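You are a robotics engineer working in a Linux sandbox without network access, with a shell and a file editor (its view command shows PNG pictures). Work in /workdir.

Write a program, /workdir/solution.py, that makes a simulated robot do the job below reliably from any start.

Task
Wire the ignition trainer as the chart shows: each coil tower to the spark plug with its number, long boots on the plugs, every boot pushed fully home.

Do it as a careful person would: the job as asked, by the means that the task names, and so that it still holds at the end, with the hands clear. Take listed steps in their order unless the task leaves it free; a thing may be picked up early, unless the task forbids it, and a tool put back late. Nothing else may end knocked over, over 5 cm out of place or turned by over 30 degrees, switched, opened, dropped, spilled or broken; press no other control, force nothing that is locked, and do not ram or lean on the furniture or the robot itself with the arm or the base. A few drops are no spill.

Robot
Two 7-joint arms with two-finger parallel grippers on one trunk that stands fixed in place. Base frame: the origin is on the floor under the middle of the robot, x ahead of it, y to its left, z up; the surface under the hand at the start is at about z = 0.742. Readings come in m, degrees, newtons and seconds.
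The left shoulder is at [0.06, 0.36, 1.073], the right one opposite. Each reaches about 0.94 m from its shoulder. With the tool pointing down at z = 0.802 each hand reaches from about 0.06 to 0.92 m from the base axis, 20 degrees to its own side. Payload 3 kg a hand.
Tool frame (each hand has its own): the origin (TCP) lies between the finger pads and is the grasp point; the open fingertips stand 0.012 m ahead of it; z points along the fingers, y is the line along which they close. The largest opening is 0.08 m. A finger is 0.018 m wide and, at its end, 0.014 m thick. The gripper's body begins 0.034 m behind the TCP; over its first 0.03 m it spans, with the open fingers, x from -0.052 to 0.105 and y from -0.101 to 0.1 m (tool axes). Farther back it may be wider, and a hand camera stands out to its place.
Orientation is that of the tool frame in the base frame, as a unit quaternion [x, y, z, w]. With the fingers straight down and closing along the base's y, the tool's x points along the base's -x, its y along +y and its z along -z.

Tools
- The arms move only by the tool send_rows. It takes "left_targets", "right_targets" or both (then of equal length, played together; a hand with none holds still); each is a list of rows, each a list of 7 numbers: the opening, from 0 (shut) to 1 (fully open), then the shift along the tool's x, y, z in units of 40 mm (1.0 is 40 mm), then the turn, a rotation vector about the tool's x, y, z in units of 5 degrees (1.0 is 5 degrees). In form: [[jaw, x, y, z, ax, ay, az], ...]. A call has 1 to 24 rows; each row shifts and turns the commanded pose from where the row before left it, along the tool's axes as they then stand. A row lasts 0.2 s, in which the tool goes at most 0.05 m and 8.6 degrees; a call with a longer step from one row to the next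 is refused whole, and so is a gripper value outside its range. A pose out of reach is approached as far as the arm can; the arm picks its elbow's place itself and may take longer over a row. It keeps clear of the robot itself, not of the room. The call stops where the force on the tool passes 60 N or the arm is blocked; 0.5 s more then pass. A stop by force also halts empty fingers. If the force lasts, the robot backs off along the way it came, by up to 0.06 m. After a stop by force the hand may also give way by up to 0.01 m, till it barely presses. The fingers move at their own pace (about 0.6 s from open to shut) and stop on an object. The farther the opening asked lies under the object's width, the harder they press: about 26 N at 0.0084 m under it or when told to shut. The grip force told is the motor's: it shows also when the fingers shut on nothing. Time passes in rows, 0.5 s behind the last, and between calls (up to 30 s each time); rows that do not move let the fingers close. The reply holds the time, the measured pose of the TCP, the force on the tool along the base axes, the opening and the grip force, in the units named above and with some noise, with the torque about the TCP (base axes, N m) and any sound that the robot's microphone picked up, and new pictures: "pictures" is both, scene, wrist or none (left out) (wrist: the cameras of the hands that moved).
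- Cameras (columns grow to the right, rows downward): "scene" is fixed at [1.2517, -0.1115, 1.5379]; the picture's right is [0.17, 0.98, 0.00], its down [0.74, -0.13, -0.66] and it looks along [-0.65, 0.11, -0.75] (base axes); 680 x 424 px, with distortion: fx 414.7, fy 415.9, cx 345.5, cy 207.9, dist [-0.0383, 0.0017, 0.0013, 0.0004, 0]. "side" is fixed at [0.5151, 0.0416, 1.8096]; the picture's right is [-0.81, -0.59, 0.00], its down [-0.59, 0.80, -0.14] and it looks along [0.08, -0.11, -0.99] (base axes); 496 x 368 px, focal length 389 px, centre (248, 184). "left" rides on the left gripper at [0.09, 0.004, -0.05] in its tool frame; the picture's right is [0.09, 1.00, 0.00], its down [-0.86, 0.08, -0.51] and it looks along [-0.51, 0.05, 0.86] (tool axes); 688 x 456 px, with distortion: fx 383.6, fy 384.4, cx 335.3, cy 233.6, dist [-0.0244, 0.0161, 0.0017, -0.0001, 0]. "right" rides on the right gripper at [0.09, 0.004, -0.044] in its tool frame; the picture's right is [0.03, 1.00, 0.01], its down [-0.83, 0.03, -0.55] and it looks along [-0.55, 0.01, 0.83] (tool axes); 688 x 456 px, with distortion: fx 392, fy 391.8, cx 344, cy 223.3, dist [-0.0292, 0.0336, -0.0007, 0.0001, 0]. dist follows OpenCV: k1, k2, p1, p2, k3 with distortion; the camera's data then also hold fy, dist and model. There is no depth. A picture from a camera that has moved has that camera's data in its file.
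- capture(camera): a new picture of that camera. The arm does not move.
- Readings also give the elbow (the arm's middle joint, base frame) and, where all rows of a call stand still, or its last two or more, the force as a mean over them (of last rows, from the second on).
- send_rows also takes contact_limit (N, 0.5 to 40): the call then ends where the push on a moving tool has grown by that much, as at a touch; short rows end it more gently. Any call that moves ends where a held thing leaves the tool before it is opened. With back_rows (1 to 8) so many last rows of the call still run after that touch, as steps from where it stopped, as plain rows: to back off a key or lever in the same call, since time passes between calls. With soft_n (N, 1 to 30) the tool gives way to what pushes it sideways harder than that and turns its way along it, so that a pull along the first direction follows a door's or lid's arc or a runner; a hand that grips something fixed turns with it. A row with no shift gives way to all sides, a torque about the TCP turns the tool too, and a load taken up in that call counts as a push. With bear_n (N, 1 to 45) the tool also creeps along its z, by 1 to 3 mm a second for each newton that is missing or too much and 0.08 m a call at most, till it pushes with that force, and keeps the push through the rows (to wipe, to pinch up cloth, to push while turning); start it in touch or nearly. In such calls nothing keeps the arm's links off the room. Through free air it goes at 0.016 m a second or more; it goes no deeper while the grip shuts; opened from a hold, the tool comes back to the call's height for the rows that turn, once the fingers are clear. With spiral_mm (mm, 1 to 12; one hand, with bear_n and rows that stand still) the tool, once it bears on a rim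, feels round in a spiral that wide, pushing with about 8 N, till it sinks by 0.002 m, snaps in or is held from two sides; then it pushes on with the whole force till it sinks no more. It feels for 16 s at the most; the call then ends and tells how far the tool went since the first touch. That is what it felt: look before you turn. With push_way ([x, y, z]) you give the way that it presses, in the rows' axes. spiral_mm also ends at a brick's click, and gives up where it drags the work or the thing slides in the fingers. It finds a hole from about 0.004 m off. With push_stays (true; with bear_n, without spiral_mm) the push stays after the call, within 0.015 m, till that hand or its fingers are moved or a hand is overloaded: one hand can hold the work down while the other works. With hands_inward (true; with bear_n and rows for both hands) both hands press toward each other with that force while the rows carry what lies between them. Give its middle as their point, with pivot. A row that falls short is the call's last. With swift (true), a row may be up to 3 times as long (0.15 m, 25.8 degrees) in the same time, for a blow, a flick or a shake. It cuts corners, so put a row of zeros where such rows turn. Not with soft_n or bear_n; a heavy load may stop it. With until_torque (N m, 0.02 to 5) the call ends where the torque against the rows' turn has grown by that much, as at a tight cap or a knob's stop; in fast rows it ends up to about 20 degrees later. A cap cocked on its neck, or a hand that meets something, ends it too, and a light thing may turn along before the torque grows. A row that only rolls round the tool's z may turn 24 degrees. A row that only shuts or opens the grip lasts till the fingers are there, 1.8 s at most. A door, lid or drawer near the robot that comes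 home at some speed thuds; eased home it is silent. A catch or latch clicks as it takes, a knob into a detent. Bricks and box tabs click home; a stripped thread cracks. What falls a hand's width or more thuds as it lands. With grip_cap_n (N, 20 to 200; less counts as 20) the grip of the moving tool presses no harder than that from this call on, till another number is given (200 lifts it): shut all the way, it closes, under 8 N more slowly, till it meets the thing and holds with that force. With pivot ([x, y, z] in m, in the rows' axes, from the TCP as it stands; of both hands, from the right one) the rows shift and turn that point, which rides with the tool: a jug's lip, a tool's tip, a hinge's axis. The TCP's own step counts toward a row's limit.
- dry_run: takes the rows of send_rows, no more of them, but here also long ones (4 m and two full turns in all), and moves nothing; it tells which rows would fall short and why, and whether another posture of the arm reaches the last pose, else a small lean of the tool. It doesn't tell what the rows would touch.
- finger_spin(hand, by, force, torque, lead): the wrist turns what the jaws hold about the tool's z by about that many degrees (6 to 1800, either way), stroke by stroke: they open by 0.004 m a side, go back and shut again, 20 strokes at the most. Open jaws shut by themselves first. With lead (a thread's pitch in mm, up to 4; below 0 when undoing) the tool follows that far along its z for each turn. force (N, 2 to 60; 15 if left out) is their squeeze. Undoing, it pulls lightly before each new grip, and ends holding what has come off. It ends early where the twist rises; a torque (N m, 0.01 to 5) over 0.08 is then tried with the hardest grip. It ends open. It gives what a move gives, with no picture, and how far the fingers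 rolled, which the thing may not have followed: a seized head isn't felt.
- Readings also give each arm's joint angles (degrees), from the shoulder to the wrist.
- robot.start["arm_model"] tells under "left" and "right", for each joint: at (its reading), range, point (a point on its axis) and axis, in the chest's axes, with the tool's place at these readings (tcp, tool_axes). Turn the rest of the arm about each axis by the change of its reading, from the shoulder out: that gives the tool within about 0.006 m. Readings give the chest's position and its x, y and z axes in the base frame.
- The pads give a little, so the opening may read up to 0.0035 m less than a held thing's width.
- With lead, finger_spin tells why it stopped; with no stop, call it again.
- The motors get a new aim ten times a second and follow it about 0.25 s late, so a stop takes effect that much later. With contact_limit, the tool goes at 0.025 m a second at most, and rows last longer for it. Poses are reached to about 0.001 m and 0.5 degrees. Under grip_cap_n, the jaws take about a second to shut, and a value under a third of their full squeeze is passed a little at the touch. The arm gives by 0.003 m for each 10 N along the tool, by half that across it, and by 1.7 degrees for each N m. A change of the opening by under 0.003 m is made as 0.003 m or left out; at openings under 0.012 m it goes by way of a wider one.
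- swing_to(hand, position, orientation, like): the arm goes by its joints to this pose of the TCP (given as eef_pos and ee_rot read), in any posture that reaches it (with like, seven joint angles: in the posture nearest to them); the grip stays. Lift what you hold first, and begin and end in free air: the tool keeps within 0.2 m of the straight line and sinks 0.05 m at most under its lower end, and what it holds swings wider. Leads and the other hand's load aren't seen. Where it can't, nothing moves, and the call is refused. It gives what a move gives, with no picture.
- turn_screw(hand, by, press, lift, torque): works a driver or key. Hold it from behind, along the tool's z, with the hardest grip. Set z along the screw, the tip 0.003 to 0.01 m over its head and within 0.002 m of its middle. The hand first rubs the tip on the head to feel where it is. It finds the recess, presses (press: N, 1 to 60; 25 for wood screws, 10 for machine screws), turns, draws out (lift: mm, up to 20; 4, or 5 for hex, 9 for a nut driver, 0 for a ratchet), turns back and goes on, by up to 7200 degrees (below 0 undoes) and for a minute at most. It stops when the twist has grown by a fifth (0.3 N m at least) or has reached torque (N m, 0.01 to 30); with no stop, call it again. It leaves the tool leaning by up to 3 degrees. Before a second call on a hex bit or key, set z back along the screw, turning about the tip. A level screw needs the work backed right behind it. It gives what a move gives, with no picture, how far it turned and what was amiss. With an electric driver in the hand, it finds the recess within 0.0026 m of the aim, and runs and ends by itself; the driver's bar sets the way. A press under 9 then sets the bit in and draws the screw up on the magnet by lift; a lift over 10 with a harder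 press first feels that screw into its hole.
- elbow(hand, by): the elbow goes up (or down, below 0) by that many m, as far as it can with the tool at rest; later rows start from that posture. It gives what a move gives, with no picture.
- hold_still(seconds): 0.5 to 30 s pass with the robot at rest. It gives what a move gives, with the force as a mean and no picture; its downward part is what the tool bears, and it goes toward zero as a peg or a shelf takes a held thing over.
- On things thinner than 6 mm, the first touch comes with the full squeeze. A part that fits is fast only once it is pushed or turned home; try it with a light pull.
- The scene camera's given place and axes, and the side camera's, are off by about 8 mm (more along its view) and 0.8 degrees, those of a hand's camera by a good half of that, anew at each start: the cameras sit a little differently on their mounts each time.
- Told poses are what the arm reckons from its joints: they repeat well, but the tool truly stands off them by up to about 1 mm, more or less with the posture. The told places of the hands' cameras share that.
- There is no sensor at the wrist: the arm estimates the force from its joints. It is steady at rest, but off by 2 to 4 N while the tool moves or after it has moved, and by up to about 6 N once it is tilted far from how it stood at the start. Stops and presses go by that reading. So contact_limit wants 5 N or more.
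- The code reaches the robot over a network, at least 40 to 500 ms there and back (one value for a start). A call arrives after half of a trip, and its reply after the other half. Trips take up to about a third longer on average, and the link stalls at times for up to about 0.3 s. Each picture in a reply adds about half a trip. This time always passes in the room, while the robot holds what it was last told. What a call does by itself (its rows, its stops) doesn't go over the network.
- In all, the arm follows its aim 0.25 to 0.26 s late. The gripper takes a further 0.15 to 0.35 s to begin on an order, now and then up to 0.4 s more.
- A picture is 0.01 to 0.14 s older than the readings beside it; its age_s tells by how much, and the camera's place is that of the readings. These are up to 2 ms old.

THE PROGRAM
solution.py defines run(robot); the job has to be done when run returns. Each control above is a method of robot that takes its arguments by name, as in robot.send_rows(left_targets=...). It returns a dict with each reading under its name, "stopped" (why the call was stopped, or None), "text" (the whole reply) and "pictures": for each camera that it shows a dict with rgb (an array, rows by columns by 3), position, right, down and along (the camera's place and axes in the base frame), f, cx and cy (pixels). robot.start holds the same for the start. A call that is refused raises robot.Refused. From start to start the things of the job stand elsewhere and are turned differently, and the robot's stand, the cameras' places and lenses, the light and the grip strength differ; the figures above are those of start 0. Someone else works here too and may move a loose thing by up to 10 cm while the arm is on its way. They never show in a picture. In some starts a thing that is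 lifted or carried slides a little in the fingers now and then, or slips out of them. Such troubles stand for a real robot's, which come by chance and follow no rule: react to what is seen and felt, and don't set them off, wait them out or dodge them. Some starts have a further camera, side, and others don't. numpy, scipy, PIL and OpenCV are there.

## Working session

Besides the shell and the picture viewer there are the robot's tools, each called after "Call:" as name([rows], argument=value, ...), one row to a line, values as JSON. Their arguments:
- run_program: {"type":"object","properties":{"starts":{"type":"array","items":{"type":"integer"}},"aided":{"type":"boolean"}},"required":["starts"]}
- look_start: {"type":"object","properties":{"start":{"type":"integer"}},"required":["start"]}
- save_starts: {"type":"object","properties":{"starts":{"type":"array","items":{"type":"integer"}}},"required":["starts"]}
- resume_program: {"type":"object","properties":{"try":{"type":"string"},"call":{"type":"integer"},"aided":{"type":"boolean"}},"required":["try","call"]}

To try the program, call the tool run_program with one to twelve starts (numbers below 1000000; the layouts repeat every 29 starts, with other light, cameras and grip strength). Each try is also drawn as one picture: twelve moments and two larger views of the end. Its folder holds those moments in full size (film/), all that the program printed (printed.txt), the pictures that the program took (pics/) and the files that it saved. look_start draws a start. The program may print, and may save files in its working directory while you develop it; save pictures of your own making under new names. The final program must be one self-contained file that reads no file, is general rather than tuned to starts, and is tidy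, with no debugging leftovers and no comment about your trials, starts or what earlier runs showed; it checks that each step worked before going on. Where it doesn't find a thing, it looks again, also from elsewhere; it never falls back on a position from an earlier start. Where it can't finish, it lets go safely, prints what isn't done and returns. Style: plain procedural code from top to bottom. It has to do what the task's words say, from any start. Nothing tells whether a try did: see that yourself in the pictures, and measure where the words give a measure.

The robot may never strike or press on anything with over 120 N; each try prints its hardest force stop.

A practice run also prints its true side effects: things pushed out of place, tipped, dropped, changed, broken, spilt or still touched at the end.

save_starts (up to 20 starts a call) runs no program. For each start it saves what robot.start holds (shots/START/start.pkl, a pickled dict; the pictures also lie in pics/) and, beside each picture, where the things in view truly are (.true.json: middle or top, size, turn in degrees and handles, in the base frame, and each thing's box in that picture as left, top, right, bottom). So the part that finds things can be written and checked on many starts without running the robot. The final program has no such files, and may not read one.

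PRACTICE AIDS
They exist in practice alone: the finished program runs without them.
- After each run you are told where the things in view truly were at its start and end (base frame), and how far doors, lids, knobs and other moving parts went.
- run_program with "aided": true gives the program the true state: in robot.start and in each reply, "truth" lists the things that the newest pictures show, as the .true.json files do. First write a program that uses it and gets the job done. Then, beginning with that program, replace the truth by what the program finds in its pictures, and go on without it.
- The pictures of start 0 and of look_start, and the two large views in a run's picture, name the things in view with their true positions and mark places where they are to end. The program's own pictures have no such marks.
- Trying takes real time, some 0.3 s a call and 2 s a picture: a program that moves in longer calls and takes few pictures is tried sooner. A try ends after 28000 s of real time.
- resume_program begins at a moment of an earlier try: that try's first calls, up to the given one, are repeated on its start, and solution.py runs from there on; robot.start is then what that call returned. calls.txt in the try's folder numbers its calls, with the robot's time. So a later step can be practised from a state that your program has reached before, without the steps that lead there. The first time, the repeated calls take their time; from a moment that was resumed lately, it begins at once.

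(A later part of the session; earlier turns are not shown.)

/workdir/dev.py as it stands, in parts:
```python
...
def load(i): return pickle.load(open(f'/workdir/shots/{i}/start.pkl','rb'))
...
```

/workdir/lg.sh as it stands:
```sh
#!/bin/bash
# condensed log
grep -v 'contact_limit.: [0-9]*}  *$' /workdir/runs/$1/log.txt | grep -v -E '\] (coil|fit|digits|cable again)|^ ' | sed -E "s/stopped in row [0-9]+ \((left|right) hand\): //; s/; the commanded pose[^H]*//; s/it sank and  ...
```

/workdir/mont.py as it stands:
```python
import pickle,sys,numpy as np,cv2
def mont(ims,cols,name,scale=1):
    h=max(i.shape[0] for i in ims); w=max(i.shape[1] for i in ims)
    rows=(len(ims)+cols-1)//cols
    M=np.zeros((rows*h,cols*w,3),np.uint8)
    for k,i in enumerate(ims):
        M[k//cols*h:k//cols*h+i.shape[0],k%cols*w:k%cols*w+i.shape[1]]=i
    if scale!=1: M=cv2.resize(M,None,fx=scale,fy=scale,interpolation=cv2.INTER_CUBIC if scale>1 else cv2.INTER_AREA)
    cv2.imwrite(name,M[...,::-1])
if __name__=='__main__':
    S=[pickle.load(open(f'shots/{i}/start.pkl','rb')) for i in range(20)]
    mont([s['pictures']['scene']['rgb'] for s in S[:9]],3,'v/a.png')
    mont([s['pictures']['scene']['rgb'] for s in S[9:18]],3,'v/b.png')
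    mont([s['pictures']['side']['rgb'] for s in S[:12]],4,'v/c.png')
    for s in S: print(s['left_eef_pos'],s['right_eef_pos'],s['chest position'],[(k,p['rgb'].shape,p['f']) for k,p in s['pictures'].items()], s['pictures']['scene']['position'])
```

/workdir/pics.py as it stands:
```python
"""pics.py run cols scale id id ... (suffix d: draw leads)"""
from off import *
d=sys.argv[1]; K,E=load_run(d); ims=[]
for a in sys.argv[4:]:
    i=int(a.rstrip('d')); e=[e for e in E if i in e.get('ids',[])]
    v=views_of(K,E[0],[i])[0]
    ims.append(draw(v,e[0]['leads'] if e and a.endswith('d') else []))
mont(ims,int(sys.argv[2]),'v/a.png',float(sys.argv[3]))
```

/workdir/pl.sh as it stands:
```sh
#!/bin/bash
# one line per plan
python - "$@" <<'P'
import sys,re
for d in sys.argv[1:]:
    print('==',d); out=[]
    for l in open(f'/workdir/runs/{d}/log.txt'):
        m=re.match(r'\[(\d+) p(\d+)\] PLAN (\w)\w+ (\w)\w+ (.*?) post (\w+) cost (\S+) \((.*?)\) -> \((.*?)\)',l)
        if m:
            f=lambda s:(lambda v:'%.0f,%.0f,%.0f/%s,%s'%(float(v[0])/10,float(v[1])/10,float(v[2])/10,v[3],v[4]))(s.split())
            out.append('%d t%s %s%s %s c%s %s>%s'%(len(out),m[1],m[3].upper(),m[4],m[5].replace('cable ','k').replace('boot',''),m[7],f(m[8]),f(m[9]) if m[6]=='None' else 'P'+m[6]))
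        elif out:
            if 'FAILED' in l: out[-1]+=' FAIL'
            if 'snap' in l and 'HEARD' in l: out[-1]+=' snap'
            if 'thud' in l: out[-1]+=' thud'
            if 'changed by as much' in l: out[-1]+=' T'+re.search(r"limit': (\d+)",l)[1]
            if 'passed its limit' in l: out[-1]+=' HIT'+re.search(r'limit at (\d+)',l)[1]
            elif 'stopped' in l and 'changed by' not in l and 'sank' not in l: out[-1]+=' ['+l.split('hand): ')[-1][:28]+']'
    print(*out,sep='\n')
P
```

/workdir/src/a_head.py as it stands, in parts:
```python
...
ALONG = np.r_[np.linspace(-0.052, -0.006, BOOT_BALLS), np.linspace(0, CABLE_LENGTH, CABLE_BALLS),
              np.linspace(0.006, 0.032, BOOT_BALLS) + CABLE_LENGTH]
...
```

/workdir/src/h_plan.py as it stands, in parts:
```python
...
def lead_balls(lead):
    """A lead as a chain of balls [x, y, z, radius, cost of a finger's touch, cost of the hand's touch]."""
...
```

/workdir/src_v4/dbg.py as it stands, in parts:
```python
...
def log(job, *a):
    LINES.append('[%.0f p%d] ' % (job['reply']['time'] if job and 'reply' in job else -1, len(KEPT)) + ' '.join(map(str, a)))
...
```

```bash
cd /workdir && python - <<'E'
import re,glob,collections,numpy as np
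T=[];F=[]
for f in sorted(glob.glob('runs/02[1-9]*/log.txt')+glob.glob('runs/019*/log.txt')):
    L=open(f).read().split('\n')
    for i,l in enumerate(L):
        m=re.search(r'home\? (\d+) (\S+) (\w+)',l)
        if m:
            v=None if m[2]=='None' else float(m[2])*1000
            (T if m[3]=='True' else F).append((f[5:-8],int(m[1]),v))
        if 'HEARD' in l and 'snap' not in l and 'thud' not in l: print(f[5:-8],l[:150])
for nm,sel in(('plug',lambda p:p<6),('tower',lambda p:p>=6)):
    v=np.array([t[2] for t in T if sel(t[1]) and t[2] is not None]); print(nm,len(v),np.percentile(v,[0,1,5,50,95,99,100]).round(1))
print([t for t in T if t[2] is None or t[2]<-2.6])
print([(a,b,c and round(c,1)) for a,b,c in F])
E
python pics.py 029_start66 3 0.7 239 240 276 278 280 287; ls runs/029_start66/film
```

```text
029_start30 [1764 p171]     right (-57.7 -300.1 55.5 0 8 -0) F [ 2. -2.  2.] gap 0.0158 {}  HEARD pop
029_start66 [1948 p242]     right (-55.4 -301.2 56.2 -0 8 -0) F [0. 1. 0.] gap 0.0156 {}  HEARD pop
029_start66 [2224 p294]     left (-165.7 151.6 402.9 0 -25 0) F [ 1. -1. -2.] gap 0.0799 {}  HEARD pop
029_start66 [2224 p294]     right (-130.8 -182.2 321.4 2 -26 2) F [ 0. -1. -1.] gap 0.0796 {}  HEARD pop
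plug 192 [-6.  -4.1 -2.8 -1.   0.4  1.   1.2]
tower 182 [-3.3 -2.6 -2.  -0.5  1.   2.   2.5]
[('019_start17', 1, -4.000000000000014), ('023_start34', 0, -3.000000000000013), ('023_start40', 5, -2.750000000000013), ('029_start30', 5, -6.000000000000016), ('029_start30', 5, None), ('029_start30', 1, -2.750000000000013), ('029_start30', 1, -2.750000000000013), ('029_start33', 1, -3.000000000000013), ('029_start48', 0, -3.000000000000013), ('029_start60', 9, -3.2500000000000133), ('029_start66', 6, -3.000000000000013), ('029_start66', 5, -3.2500000000000133), ('029_start66', 5, None), ('029_start66', 4, -4.000000000000014), ('029_start66', 4, -5.250000000000015), ('029_start66', 7, None), ('029_start72', 5, -3.000000000000013), ('029_start72', 1, -2.750000000000013)]
[('019_start19', 6, -0.3), ('019_start6', 8, -5.8), ('023_start29', 9, -2.3), ('023_start32', 9, -2.8), ('023_start43', 11, None), ('029_start30', 5, -11.3), ('029_start47', 8, -3.3)]
00_0s.png
01_75s.png
02_158s.png
03_246s.png
04_420s.png
05_655s.png
06_1019s.png
07_1340s.png
08_1675s.png
09_1970s.png
10_2424s.png
11_2902s.png
```

View /workdir/v/a.png

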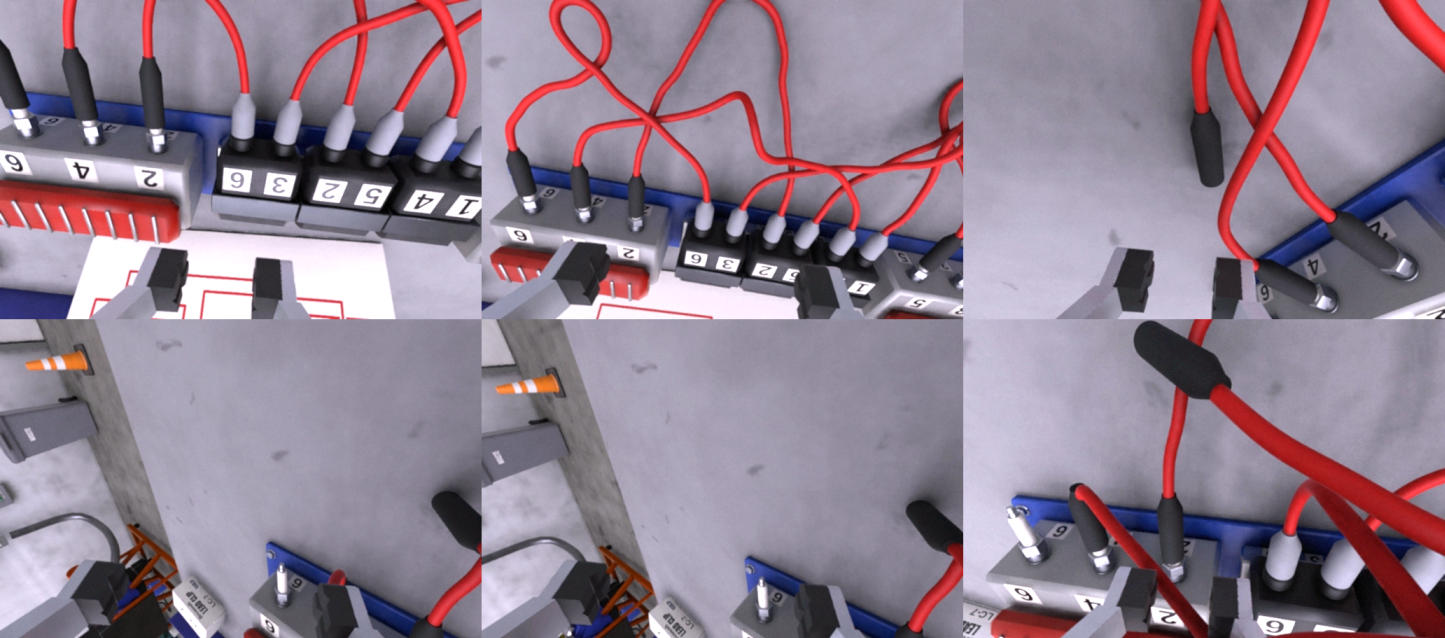

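```bash
cd /workdir && ./lg.sh 029_start46 | awk -F'[][ ]' '($2>=0 && $2<200) || ($2>480 && $2<570)' | cut -c1-250; awk -F'[][ ]' '($2>=96 && $2<170)' runs/029_start46/log.txt | cut -c1-200 | grep ' left ('; python pics.py 029_start46 3 0.7 10 12 16 17 18 20; ls runs/029_start46/film; sed -n 25,50p runs/029_start46/calls.txt | tr '\n' ';'
```

```text
[56 p16] survey 6 -24,7:1.0 -15,8:0.8 g26 m26 | -17,-19:0.9 -13,-17:0.9 g25 m25 | -29,-26:0.9 -24,-22:0.9 g25 m25 | -8,5:0.9 -3,3:0.8 g25 m25 | -24,28:0.9 -24,22:1.0 g25 m25 | -16,39:0.0 1,16:0.8 g15 m0
[73 p20] survey 10 -29,-26:0.9 -24,-22:0.9 g25 m23 | -17,-19:0.9 -13,-17:0.9 g25 m25 | -24,28:1.0 -24,22:1.0 g25 m25 | -8,5:0.9 -3,3:0.9 g24 m24 | -1,20:0.8 1,16:0.8 g23 m23 | -24,7:1.0 -15,8:0.9 g23 m23
[96 p20] PLAN left short cable 227 post None cost -17.6 (24.5 346.0 78.8 -53 15 0) -> (-188.8 356.9 55.0 171 15 0) [ 6.6 -31.6 1.9]
[106 p21] shut depth 2.5 (3.0) squeeze 1.1 50.8
[137 p21] left (-175.7 353.3 102.2 -189 15 0) F [ 0. -0. -1.] gap 0.0221 {contact_limit: 15} HEARD thud, thud
[142 p22] snag? 0 0
[155 p28] survey 6 =-29,-26:0.9 -24,-22:0.9 g25 m23 | =-17,-19:0.9 -13,-17:0.8 g25 m25 | =-24,28:1.0 -24,22:0.9 g25 m25 | =-8,5:0.8 -3,3:0.8 g24 m24 | =-24,7:0.9 -15,8:0.8 g23 m23
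[170 p32] survey 10 =-29,-26:0.9 -24,-22:0.9 g25 m23 | =-17,-19:0.9 -13,-17:0.8 g25 m25 | =-24,28:1.0 -24,22:0.9 g25 m25 | =-8,5:0.9 -3,3:0.9 g24 m24 | =-24,7:1.0 -15,8:0.9 g23 m23
[188 p32] PLAN left long cable 114 post None cost -13.1 (-96.8 165.2 14.4 -45 15 0) -> (-88.8 550.1 55.0 226 15 0) [ 2.7 -26.5 3.9]
[198 p33] shut depth 10.8 (10.5) squeeze 1.1 51.2
[487 p68] PLAN right long cable 28 post None cost -3.2 (-172.9 -213.2 12.5 84 0 0) -> (-121.7 -459.7 55.0 380 0 0) [ 1.5 -12.3 1.8]
[496 p69] right (-171.9 -213.8 12.8 84 -0 -0) F [-0. -0. -0.] gap 0.0218 {contact_limit: 8} the force on the tool passed its limit at 60 N (the readings are from after the stop)
[498 p69] shut depth 3.5 (3.2) squeeze 1.4 50.9
[536 p70] snag? 0 0
[539 p70] swing right [27.3, -51.9, -55.8, 136.6, -41.2, 81.9, -8.0]
[542 p70] swung right [-43.0, -25.3, 0.0, 139.7, -0.2, 65.7, -42.8]
[549 p76] survey 6 =P2 P8 g25 minf | =-29,-26:0.9 -24,-22:0.9 g25 m23 | =-24,28:1.0 -24,22:1.0 g25 m25 | =-13,45:0.9 -10,42:0.8 g19 m17 | -8,-47:0.9 -5,-61:0.9 g26 m26
[565 p80] survey 10 =P2 P8 g25 minf | =-29,-26:1.0 -24,-22:0.9 g25 m23 | =-24,28:1.0 -24,22:1.0 g25 m25 | =-13,45:0.9 -10,41:0.9 g19 m17 | -8,-47:0.9 -5,-61:0.9 g27 m27
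[104 p21]     left (27.9 347.2 78.3 -54 15 0) F [ 1. -1. -0.] gap 0.0224 {'contact_limit': 8}  
[121 p21]     left (-53.1 347.0 399.5 -54 15 -0) F [-2.  0. -2.] gap 0.0059 {'contact_limit': 15}  
[133 p21]     left (-188.3 355.6 54.8 -189 15 0) F [1. 1. 0.] gap 0.0059 {'contact_limit': 12}  
[137 p21]     left (-175.7 353.3 102.2 -189 15 0) F [ 0. -0. -1.] gap 0.0221 {'contact_limit': 15}  HEARD thud, thud
[142 p21]     left (-150.7 349.9 197.2 -189 15 0) F [1. 1. 0.] gap 0.0221 {'contact_limit': 15}  
00_0s.png
01_50s.png
02_148s.png
03_257s.png
04_416s.png
05_584s.png
06_904s.png
07_1251s.png
08_1583s.png
09_1863s.png
10_2308s.png
11_2578s.png
25 52.4 s capture;26 54.3 s send_rows;27 54.4 s capture;28 54.5 s capture;29 56.0 s send_rows;30 56.1 s capture;31 56.2 s capture;32 69.5 s send_rows;33 69.5 s capture;34 69.7 s capture;35 73.1 s send_rows;36 73.2 s capture;37 73.3 s capture;38 96.3 s send_rows;39 96.4 s dry_run;40 99.0 s send_rows;41 99.1 s capture;42 100.3 s send_rows;43 104.5 s send_rows;44 106.0 s send_rows;45 121.0 s send_rows;46 126.5 s send_rows;47 128.4 s send_rows;48 133.3 s send_rows;49 134.7 s send_rows;50 137.3 s send_rows;
```

View /workdir/v/a.png

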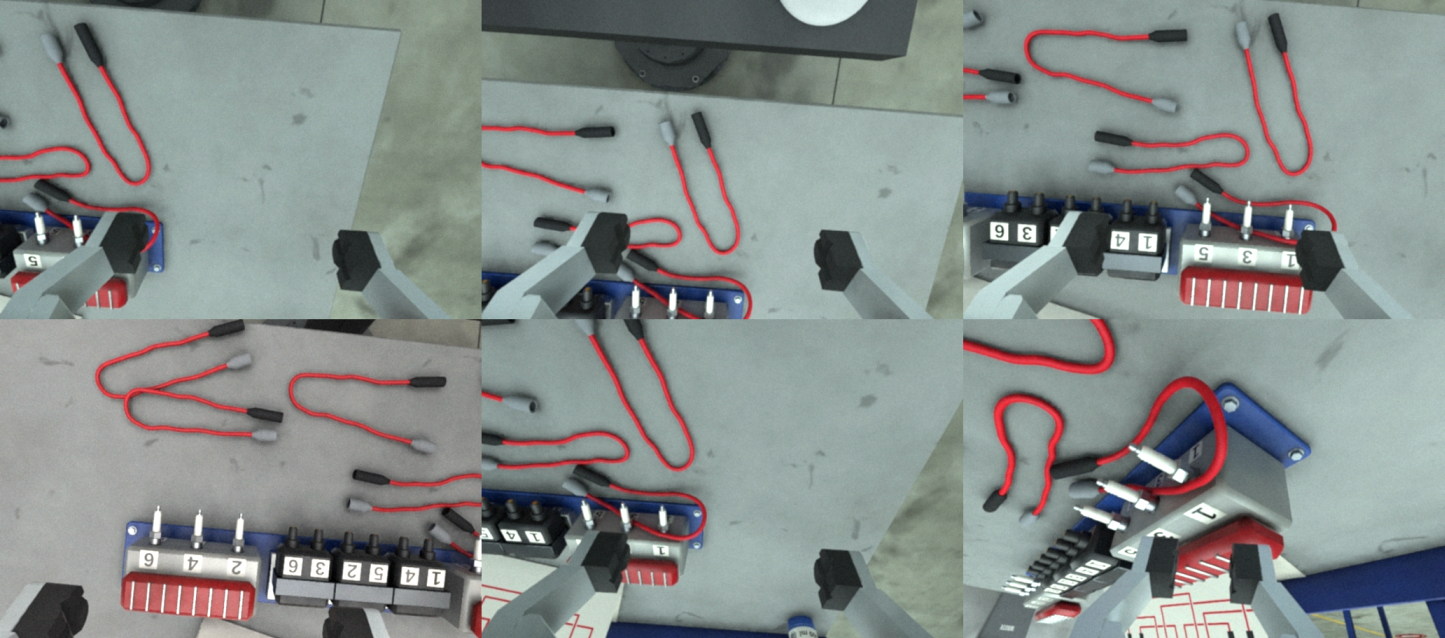

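```bash
cd /workdir && cat reloc.py; grep ' fit ' runs/029_start46/log.txt | tail -1 | cut -c1-150; grep -h 'passed its limit' runs/0[01]*/log.txt runs/02[0-8]*/log.txt | cut -c1-170; python pics.py 029_start46 2 0.8 68 69
```

```text
"""reloc.py filter run... : planned (white) and actual lie after each relocation"""
from off import *
from sk import sketch
ims=[]
for d in sys.argv[2:]:
    K,E=load_run(d); n=-1
    for i,e in enumerate(E):
        if e['kind']=='survey': n+=1
        if e['kind']=='plan' and e['plan']['post'] is None and i+1<len(E):
            p=e['plan']; s=ALONG[p['ball']]; half=any(b['post'] is not None for b in p['lead']['boots'])
            if not eval(sys.argv[1]): continue
            new=[l for l in E[i+1]['leads'] if not l.get('kept') and any(b['post'] is None for b in l['boots'])]
            im=sketch(new,'',.003,.8,plan=p,marks=[p['shape']]); y=int((.8-p['shape'][:,1].mean())/.003); y=min(max(y-130,0),im.shape[1]-260)
            im=im[:,y:y+260].copy(); im[:,-1]=0; cv2.putText(im,'%s:%d s%.0f'%(d[9:],n,1000*s),(3,13),0,.45,(255,255,255),1,cv2.LINE_AA); ims.append(im)
mont(ims,6,'v/a.png'); print(len(ims))
[39 p10] fit [11, 12, 11, 10, 9, 8, 8, 10, 9, 8] [0.1359 0.3747 1.1965] [ 0.5566 -0.0655  0.7336 -0.2225 -0.0002  0.0036 -0.0083  0.0566 -0.0567 -0.28
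[1122 p155]     left (-175.4 -44.7 190.8 -105 -26 -1) F [ 1.  2. -1.] gap 0.08 {} stopped in row 4 (left hand): the force on the tool passed its limit at 89 N (the readin
[1122 p155]     right (-277.2 -455.8 307.4 -0 -15 -0) F [-1.  2. -0.] gap 0.08 {} stopped in row 4 (left hand): the force on the tool passed its limit at 89 N (the readin
[321 p36]     left (23.9 180.1 55.8 -0 2 0) F [-33.   2.  22.] gap 0.0163 {'bear_n': 36, 'spiral_mm': 6} stopped in row 4 (left hand): the force on the tool passed its li
[1211 p171]     left (-228.2 432.4 380.9 -0 -19 -0) F [ 0.  2. -1.] gap 0.0799 {} stopped in row 5 (right hand): the force on the tool passed its limit at 94 N (the readi
[1211 p171]     right (-163.6 -455.8 338.6 1 -17 4) F [ 10.  18. -20.] gap 0.0782 {} stopped in row 5 (right hand): the force on the tool passed its limit at 94 N (the re
[1226 p175]     left (-381.3 333.0 357.5 0 -8 0) F [-5.  0.  2.] gap 0.0799 {} stopped in row 9 (right hand): the force on the tool passed its limit at 90 N (the readings
[1226 p175]     right (-297.0 -363.9 332.3 3 -5 4) F [ 27.  19. -29.] gap 0.0785 {} stopped in row 9 (right hand): the force on the tool passed its limit at 90 N (the rea
[420 p4]     right (-4.8 -39.0 195.9 26 3 7) F [ 5.  1. -1.] gap 0.0278 {} stopped in row 10 (right hand): the force on the tool passed its limit at 74 N (the readings ar
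[82 p16]     left (-268.2 -23.1 27.2 -96 15 0) F [ 0. -0.  2.] gap 0.0 {'contact_limit': 10} stopped in row 3 (left hand): the force on the tool passed its limit at 294 N
[82 p16]     right (-282.4 -147.0 23.2 83 15 0) F [ 0. -0.  2.] gap 0.0 {'contact_limit': 10} stopped in row 3 (left hand): the force on the tool passed its limit at 294 
[83 p16]     left (-266.7 -15.7 28.9 -96 15 0) F [ 2. -2.  4.] gap 0.0 {'contact_limit': 10} stopped in row 2 (left hand): the force on the tool passed its limit at 148 N
[83 p16]     right (-283.5 -155.7 21.2 83 15 0) F [-0.  0.  0.] gap 0.0 {'contact_limit': 10} stopped in row 2 (left hand): the force on the tool passed its limit at 148 
```

View /workdir/v/a.png

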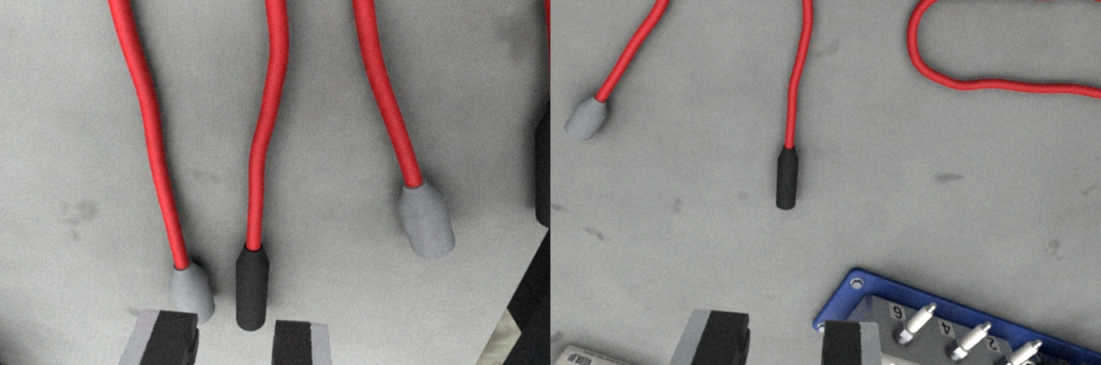

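```bash
cd /workdir && python reloc.py 'not half and 0.135<s<0.345 and "shape" in p' $(ls runs | grep -E '^02[1239]')
```

```text
6
```

View /workdir/v/a.png

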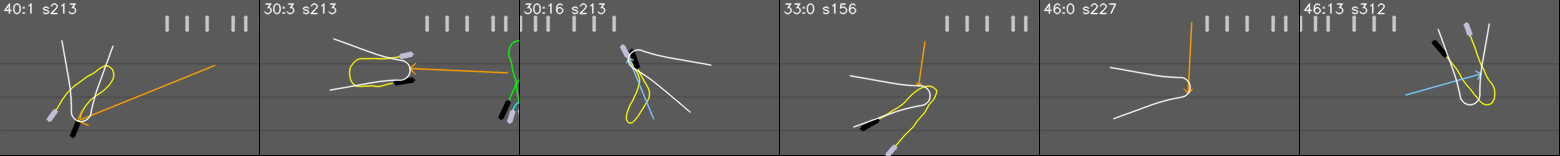

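```bash
cd /workdir && cat > y18.py <<'E'
from off import *
R=[]
for d in sys.argv[1:]:
    K,E=pickle.load(open(f'runs/{d}/kept.pkl','rb')); n=-1
    for i,e in enumerate(E):
        if e['kind']=='survey': n+=1
        if e['kind']=='plan' and e['plan']['post'] is None and i+1<len(E) and 'over' in e['plan']:
            p=e['plan']; s=ALONG[p['ball']]
            if any(b['post'] is not None for b in p['lead']['boots']): continue
            new=[l for l in E[i+1]['leads'] if not l.get('kept') and all(b['post'] is None for b in l['boots'])]
            if not new: continue
            l=min(new,key=lambda l:np.linalg.norm(l['cable'][:,:2].mean(0)-p['shape'].mean(0)))
            if np.linalg.norm(l['cable'].mean(0)-p['lead']['cable'].mean(0))<0.02: continue
            B=lead_balls(l)
            R.append((s,d[9:]+':%d'%n,p['shape'][:,0].min(),p['over'][0],B[:,0].min(),B[:,0].mean(),abs(p['shape'][:,1]).max(),abs(p['over'][1]),abs(B[:,1]).max(),np.linalg.norm(B[:,:2]-p['shape'],axis=1).max()))
for r in sorted(R):
    if r[4]<-0.29 or r[8]>0.63 or r[9]>0.2: print('s%4.0f %-6s plan x %.2f over %.2f -> %.2f (mean %.2f) | y %.2f over %.2f -> %.2f | dev %.2f'%(1000*r[0],*r[1:]))
print(len(R), np.percentile([r[9] for r in R],[25,50,75,90]))
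E
python y18.py $(ls runs | grep -E '^02[239]'); ./pl.sh 029_start30 029_start42 029_start47 | grep -v 'snap$'
```

```text
s -24 42:0   plan x -0.28 over -0.24 -> -0.30 (mean -0.20) | y 0.60 over 0.59 -> 0.55 | dev 0.10
s -24 72:1   plan x -0.22 over 0.02 -> -0.23 (mean -0.12) | y 0.59 over 0.55 -> 0.65 | dev 0.07
s  28 35:0   plan x -0.28 over -0.31 -> -0.29 (mean -0.19) | y 0.60 over 0.57 -> 0.57 | dev 0.13
s  57 39:0   plan x -0.27 over -0.09 -> -0.29 (mean -0.18) | y 0.62 over 0.66 -> 0.66 | dev 0.08
s  57 43:1   plan x -0.25 over -0.06 -> -0.25 (mean -0.16) | y 0.62 over 0.66 -> 0.68 | dev 0.10
s  71 32:1   plan x -0.27 over -0.10 -> -0.27 (mean -0.17) | y 0.62 over 0.66 -> 0.72 | dev 0.11
s  85 34:20  plan x -0.28 over -0.33 -> -0.57 (mean -0.35) | y 0.60 over 0.52 -> 0.49 | dev 0.44
s  85 43:0   plan x -0.27 over -0.12 -> -0.30 (mean -0.20) | y 0.62 over 0.67 -> 0.66 | dev 0.12
s  99 44:0   plan x -0.29 over -0.32 -> -0.35 (mean -0.27) | y 0.59 over 0.47 -> 0.50 | dev 0.35
s  99 47:1   plan x -0.22 over -0.08 -> -0.22 (mean -0.13) | y 0.59 over 0.64 -> 0.63 | dev 0.15
s 114 29:4   plan x -0.27 over -0.15 -> -0.29 (mean -0.19) | y 0.62 over 0.67 -> 0.71 | dev 0.13
s 114 36:0   plan x -0.27 over -0.06 -> -0.18 (mean -0.11) | y 0.58 over 0.40 -> 0.63 | dev 0.12
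s 114 37:0   plan x -0.27 over -0.15 -> -0.28 (mean -0.20) | y 0.59 over 0.64 -> 0.66 | dev 0.12
s 114 45:0   plan x -0.27 over -0.15 -> -0.40 (mean -0.28) | y 0.62 over 0.67 -> 0.71 | dev 0.40
s 128 36:1   plan x -0.22 over -0.11 -> -0.22 (mean -0.11) | y 0.62 over 0.67 -> 0.64 | dev 0.02
s 128 37:16  plan x -0.28 over -0.35 -> -0.35 (mean -0.30) | y 0.60 over 0.48 -> 0.52 | dev 0.27
s 128 66:24  plan x -0.29 over -0.15 -> -0.30 (mean -0.16) | y 0.38 over 0.43 -> 0.35 | dev 0.05
s 156 33:0   plan x -0.29 over -0.27 -> -0.37 (mean -0.25) | y 0.59 over 0.40 -> 0.55 | dev 0.16
s 213 30:16  plan x -0.25 over -0.08 -> -0.28 (mean -0.17) | y 0.59 over 0.34 -> 0.41 | dev 0.28
s 213 30:3   plan x -0.18 over -0.11 -> -0.17 (mean -0.12) | y 0.59 over 0.35 -> 0.53 | dev 0.25
s 213 40:1   plan x -0.27 over -0.27 -> -0.31 (mean -0.19) | y 0.62 over 0.57 -> 0.65 | dev 0.29
s 460 31:23  plan x -0.28 over -0.21 -> -0.30 (mean -0.19) | y 0.14 over 0.11 -> 0.12 | dev 0.09
s 460 39:12  plan x -0.28 over -0.20 -> -0.32 (mean -0.25) | y 0.60 over 0.55 -> 0.60 | dev 0.07
s 460 43:11  plan x -0.28 over -0.18 -> -0.29 (mean -0.20) | y 0.17 over 0.12 -> 0.10 | dev 0.25
s 460 43:12  plan x -0.28 over -0.21 -> -0.31 (mean -0.21) | y 0.22 over 0.01 -> 0.13 | dev 0.20
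s 460 43:19  plan x -0.28 over -0.18 -> -0.32 (mean -0.21) | y 0.17 over 0.12 -> 0.10 | dev 0.24
s 460 43:20  plan x -0.28 over -0.18 -> -0.29 (mean -0.19) | y 0.59 over 0.39 -> 0.54 | dev 0.20
s 460 60:15  plan x -0.29 over -0.25 -> -0.25 (mean -0.18) | y 0.11 over 0.03 -> 0.13 | dev 0.24
60 [0.062  0.0946 0.1449 0.2499]
== 029_start30
2 t267 Rl k128 c-11.9 4,-41,2/-83,-30>-10,-4,6/323,-30
3 t347 Ll k213 c-6.3 -13,6,1/-134,-15>-11,35,6/363,-15
4 t444 Rl  c-1.3 -26,-13,2/218,8>P5 snap [the held thing left the tool]
7 t792 Rs k284 c-58.7 -17,-18,4/160,0>-20,-6,6/214,0 T15 FAIL
8 t868 Rs k256 c-55.7 -19,-22,6/14,-15>-15,-26,6/434,-15
9 t925 Rs k270 c-45.9 -15,-24,4/83,-15>-20,-29,6/346,-15
13 t1252 Ls  c9.5 -25,20,1/263,1>-24,59,2/90,1
16 t1504 Rl k213 c14.0 -27,-42,2/-7,-30>-8,-34,6/501,-30
19 t1886 Rs k369 c-53.9 -9,-19,4/-38,0>-24,-3,6/115,0 T8 FAIL
20 t1945 Ll k213 c-55.2 -19,-18,5/159,0>-22,-15,6/141,0 FAIL
21 t1990 Rs k398 c-54.5 -7,-20,4/-13,0>-26,-1,6/115,0 T8 FAIL
22 t2028 Ls k256 c-53.2 -19,-15,3/-130,0>-22,-13,6/-78,0
23 t2087 Rs k312 c-57.3 -18,-10,5/3,0>-23,-7,6/101,0
24 t2166 Ls k412 c-58.5 -17,-8,5/162,0>-26,0,6/295,0 thud
25 t2261 Rs k355 c-53.8 -21,-5,1/1,0>-20,4,6/95,0
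== 029_start42
0 t89 Ll  c-10.9 -14,2,1/250,-0>-13,53,2/420,-0 T12
1 t172 Rl rake106 c-10.6 -2,-22,2/180,-33>-12,-22,2/180,-33 T8 FAIL
2 t231 Rl rake149 c-13.4 -2,-26,2/180,-33>-12,-26,2/180,-33
3 t296 Rl k128 c-17.6 -12,-23,1/42,0>-19,-49,6/375,0
9 t843 Ls k312 c-60.5 -22,29,1/269,0>-16,37,6/220,0
10 t924 Ls k398 c-60.1 -8,36,1/198,0>-10,44,6/230,0
11 t989 Ls k369 c-56.6 -14,32,1/188,0>-16,32,6/240,0
16 t1423 Ls  c-62.3 -19,-7,2/245,-27>P7 T8 FAIL
17 t1472 Rs k369 c-59.4 -20,-16,2/-53,0>-14,-26,6/-258,0
18 t1534 Rs  c-60.0 -6,-40,1/273,3>-15,-37,2/-95,3
== 029_start47
0 t92 Ll rake135 c-17.3 -2,2,2/180,-33>-12,2,2/180,-33
1 t156 Ll k99 c-16.6 -11,-1,1/309,0>-14,48,6/702,0
9 t941 Ls  c-64.1 -17,53,2/76,-3>P10 [the held thing left the tool] FAIL
```

```bash
cd /workdir && for r in 37 66; do grep -h "contact_limit': 40" runs/029_start$r/log.txt | cut -c1-130; done; ./lg.sh 029_start30 | awk -F'[][ ]' '($2>=1590 && $2<1800)' | cut -c1-160 | grep -v survey; grep -h -A8 'home?.*False' runs/023_start29/log.txt runs/029_start47/log.txt | cut -c1-140
```

```text
[685 p81]     right (-43.5 141.2 108.9 -45 -1 -2) F [ -1. -12. -12.] gap 0.0055 {'contact_limit': 40} stopped in row 5 (right hand
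[742 p89]     left (-53.1 156.2 115.6 -210 1 1) F [  1. -18. -14.] gap 0.006 {'contact_limit': 40} stopped in row 5 (left hand): t
[819 p101]     left (-54.0 150.5 115.8 -206 1 1) F [ -1. -16. -13.] gap 0.006 {'contact_limit': 40} stopped in row 4 (left hand): 
[892 p113]     right (-44.7 214.2 130.0 -58 -0 -0) F [ 0.  0. -1.] gap 0.0059 {'contact_limit': 40}  
[407 p49]     left (-51.7 164.2 110.1 -86 -1 -1) F [  5. -14. -18.] gap 0.0061 {'contact_limit': 40} stopped in row 3 (left hand):
[462 p57]     left (-51.3 212.5 117.9 -40 -1 -0) F [  1. -17. -13.] gap 0.0061 {'contact_limit': 40} stopped in row 6 (left hand):
[510 p65]     left (-51.2 201.4 117.0 -46 -1 -1) F [  2. -16. -14.] gap 0.0065 {'contact_limit': 40} stopped in row 5 (left hand):
[563 p73]     right (-40.0 196.5 106.8 124 -30 2) F [ -2. -14.  -9.] gap 0.0065 {'contact_limit': 40} stopped in row 5 (right hand
[696 p94]     left (-44.6 253.4 130.1 -59 0 -0) F [ 0. -0. -1.] gap 0.0061 {'contact_limit': 40}  
[1596 p160] PLAN right long boot post 4 cost 7.3 (-87.2 -361.8 14.7 19 5 0) -> (-54.5 -240.0 57.5 0 0 0) [10.5 -3.2]
[1599 p161] boot again (-113.1 -370.9 7.3 19 5) (-112.6 -372.7 8.9 22 3) 0.59 0.64
[1606 p161] right (-88.3 -361.5 19.9 22 0 0) F [-2. -1. 3.] gap 0.0257 {contact_limit: 8} TOUCH 
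[1607 p161] shut depth 11.4 (5.5) squeeze 0.8 29.7
[1649 p161] right (-12.7 -240.3 61.7 -0 -3 -1) F [-4. -2. -0.] gap 0.0158 {bear_n: 20, spiral_mm: 6} SANK HEARD snap
[1649 p161] off (-1.2 -0.3 -2.2 -0 -3 -1)
[1649 p161] pushed (-12.7 -240.3 61.7 -0 -3 -1) 0 True
[1659 p162] snag? 2504 8
[1682 p168] PLAN right short boot post 7 cost -67.3 (-153.3 -6.8 16.6 94 -1 0) -> (-25.4 64.0 55.5 0 8 0) [ 2.7 -70. ]
[1686 p169] boot again (-151.4 -31.5 17.5 94 -9) (-151.6 -31.2 17.6 95 -5) 0.82 0.71
[1694 p169] shut depth 3.7 (3.0) squeeze 0.2 30.4
[1721 p169] right (0.9 63.2 59.4 0 8 -0) F [-1. -2. 1.] gap 0.0188 {bear_n: 20, spiral_mm: 6} SANK 
[1721 p169] off (-2.6 -0.8 3.3 0 0 -0)
[1722 p169] ramp (1.0 63.3 59.4 0 8 -0) 13
[1724 p169] ramp (1.2 63.3 59.4 1 7 -1) 21
[1725 p169] right (4.2 63.3 58.8 1 7 -1) F [-25. -7. 6.] gap 0.0188 {} HEARD snap
[1725 p169] ramp (4.2 63.3 58.8 1 7 -1) 25
[1725 p169] pushed (4.2 63.3 58.8 1 7 -1) 25 True
[1735 p170] snag? 2502 256
[1739 p171] home? 5 -0.00600 True
[1747 p171] ramp (-54.6 -299.6 54.4 -0 8 -0) 4
[1749 p171] ramp (-51.3 -299.6 54.2 -0 8 -0) 7
[1750 p171] ramp (-50.3 -299.6 53.8 -0 7 -0) 14
[1751 p171] ramp (-45.9 -299.7 53.4 -0 7 -0) 14
[1752 p171] ramp (-43.1 -299.4 53.9 0 7 -0) 17
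[1754 p171] ramp (-41.2 -299.6 52.9 0 7 -0) 22
[1755 p171] ramp (-40.8 -299.6 52.6 0 7 -0) 31
[1756 p171] ramp (-39.9 -299.6 52.5 0 7 -0) 34
[1757 p171] ramp (-38.5 -299.7 52.1 0 7 -0) 38
[1758 p171] ramp (-38.0 -299.6 51.8 0 7 -0) 40
[1760 p171] ramp (-28.6 -299.6 52.9 -0 7 0) 19
[1760 p171] pushed (-28.6 -299.6 52.9 -0 7 0) 19 False
[1764 p171] right (-57.7 -300.1 55.5 0 8 -0) F [ 2. -2. 2.] gap 0.0158 {} HEARD pop
[1770 p172] home? 5 None True
[1778 p172] ramp (-48.8 -299.1 55.8 0 8 0) 3
[1779 p172] ramp (-45.5 -299.4 56.1 0 8 -0) 6
[1780 p172] ramp (-44.2 -298.3 54.8 0 7 -0) 12
[1781 p172] ramp (-43.0 -297.5 53.7 0 7 -0) 19
[1782 p172] ramp (-41.6 -296.5 52.1 1 7 -0) 26
[1783 p172] ramp (-39.3 -294.5 50.6 1 7 0) 25
[1784 p172] ramp (-24.9 -300.3 56.4 -0 8 0) 0
[1784 p172] pushed (-24.9 -300.3 56.4 -0 8 0) 0 False
[1797 p173] home? 4 -0.00050 True
[581 p66] home? 9 -0.0022500000000000124 False
[585 p66]     right (-35.8 -20.0 54.7 -0 8 -0) F [-0. -1. -0.] gap 0.0287 {'contact_limit': 10}  
[592 p66]  ramp (-33.1 -19.0 54.5 -0 8 -0) 5
[594 p66]  ramp (-31.8 -19.0 54.5 -0 8 -0) 11
[595 p66]  ramp (-31.7 -18.7 54.4 -0 8 -0) 23
[596 p66]  ramp (-31.7 -18.0 53.6 -0 8 -1) 29
[596 p66]     right (-29.2 -17.3 53.1 -0 8 -1) F [-32.  -8.   4.] gap 0.0082 {}  HEARD snap
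[596 p66]  ramp (-29.2 -17.3 53.1 -0 8 -1) 32
[596 p66] pushed (-29.2 -17.3 53.1 -0 8 -1) 32 True
--
[605 p62] home? 8 -0.0032500000000000133 False
[610 p62]     left (-37.9 18.6 54.6 -0 8 -0) F [-1.  0. -1.] gap 0.0279 {'contact_limit': 10}  
[613 p62]  ramp (-33.8 18.6 54.9 -0 8 -0) 3
[614 p62]  ramp (-32.6 18.4 54.7 -0 8 -0) 10
[615 p62]  ramp (-32.3 17.6 54.0 -0 7 -0) 18
[616 p62]     left (-31.0 17.0 53.9 -0 7 -0) F [-27.   7.   3.] gap 0.0112 {}  HEARD snap
[616 p62]  ramp (-31.0 17.0 53.9 -0 7 -0) 27
[616 p62] pushed (-31.0 17.0 53.9 -0 7 -0) 27 True
[623 p62]     left (-43.3 19.3 104.8 -0 8 0) F [ 0.  1. -2.] gap 0.0271 {'contact_limit': 15}  
```

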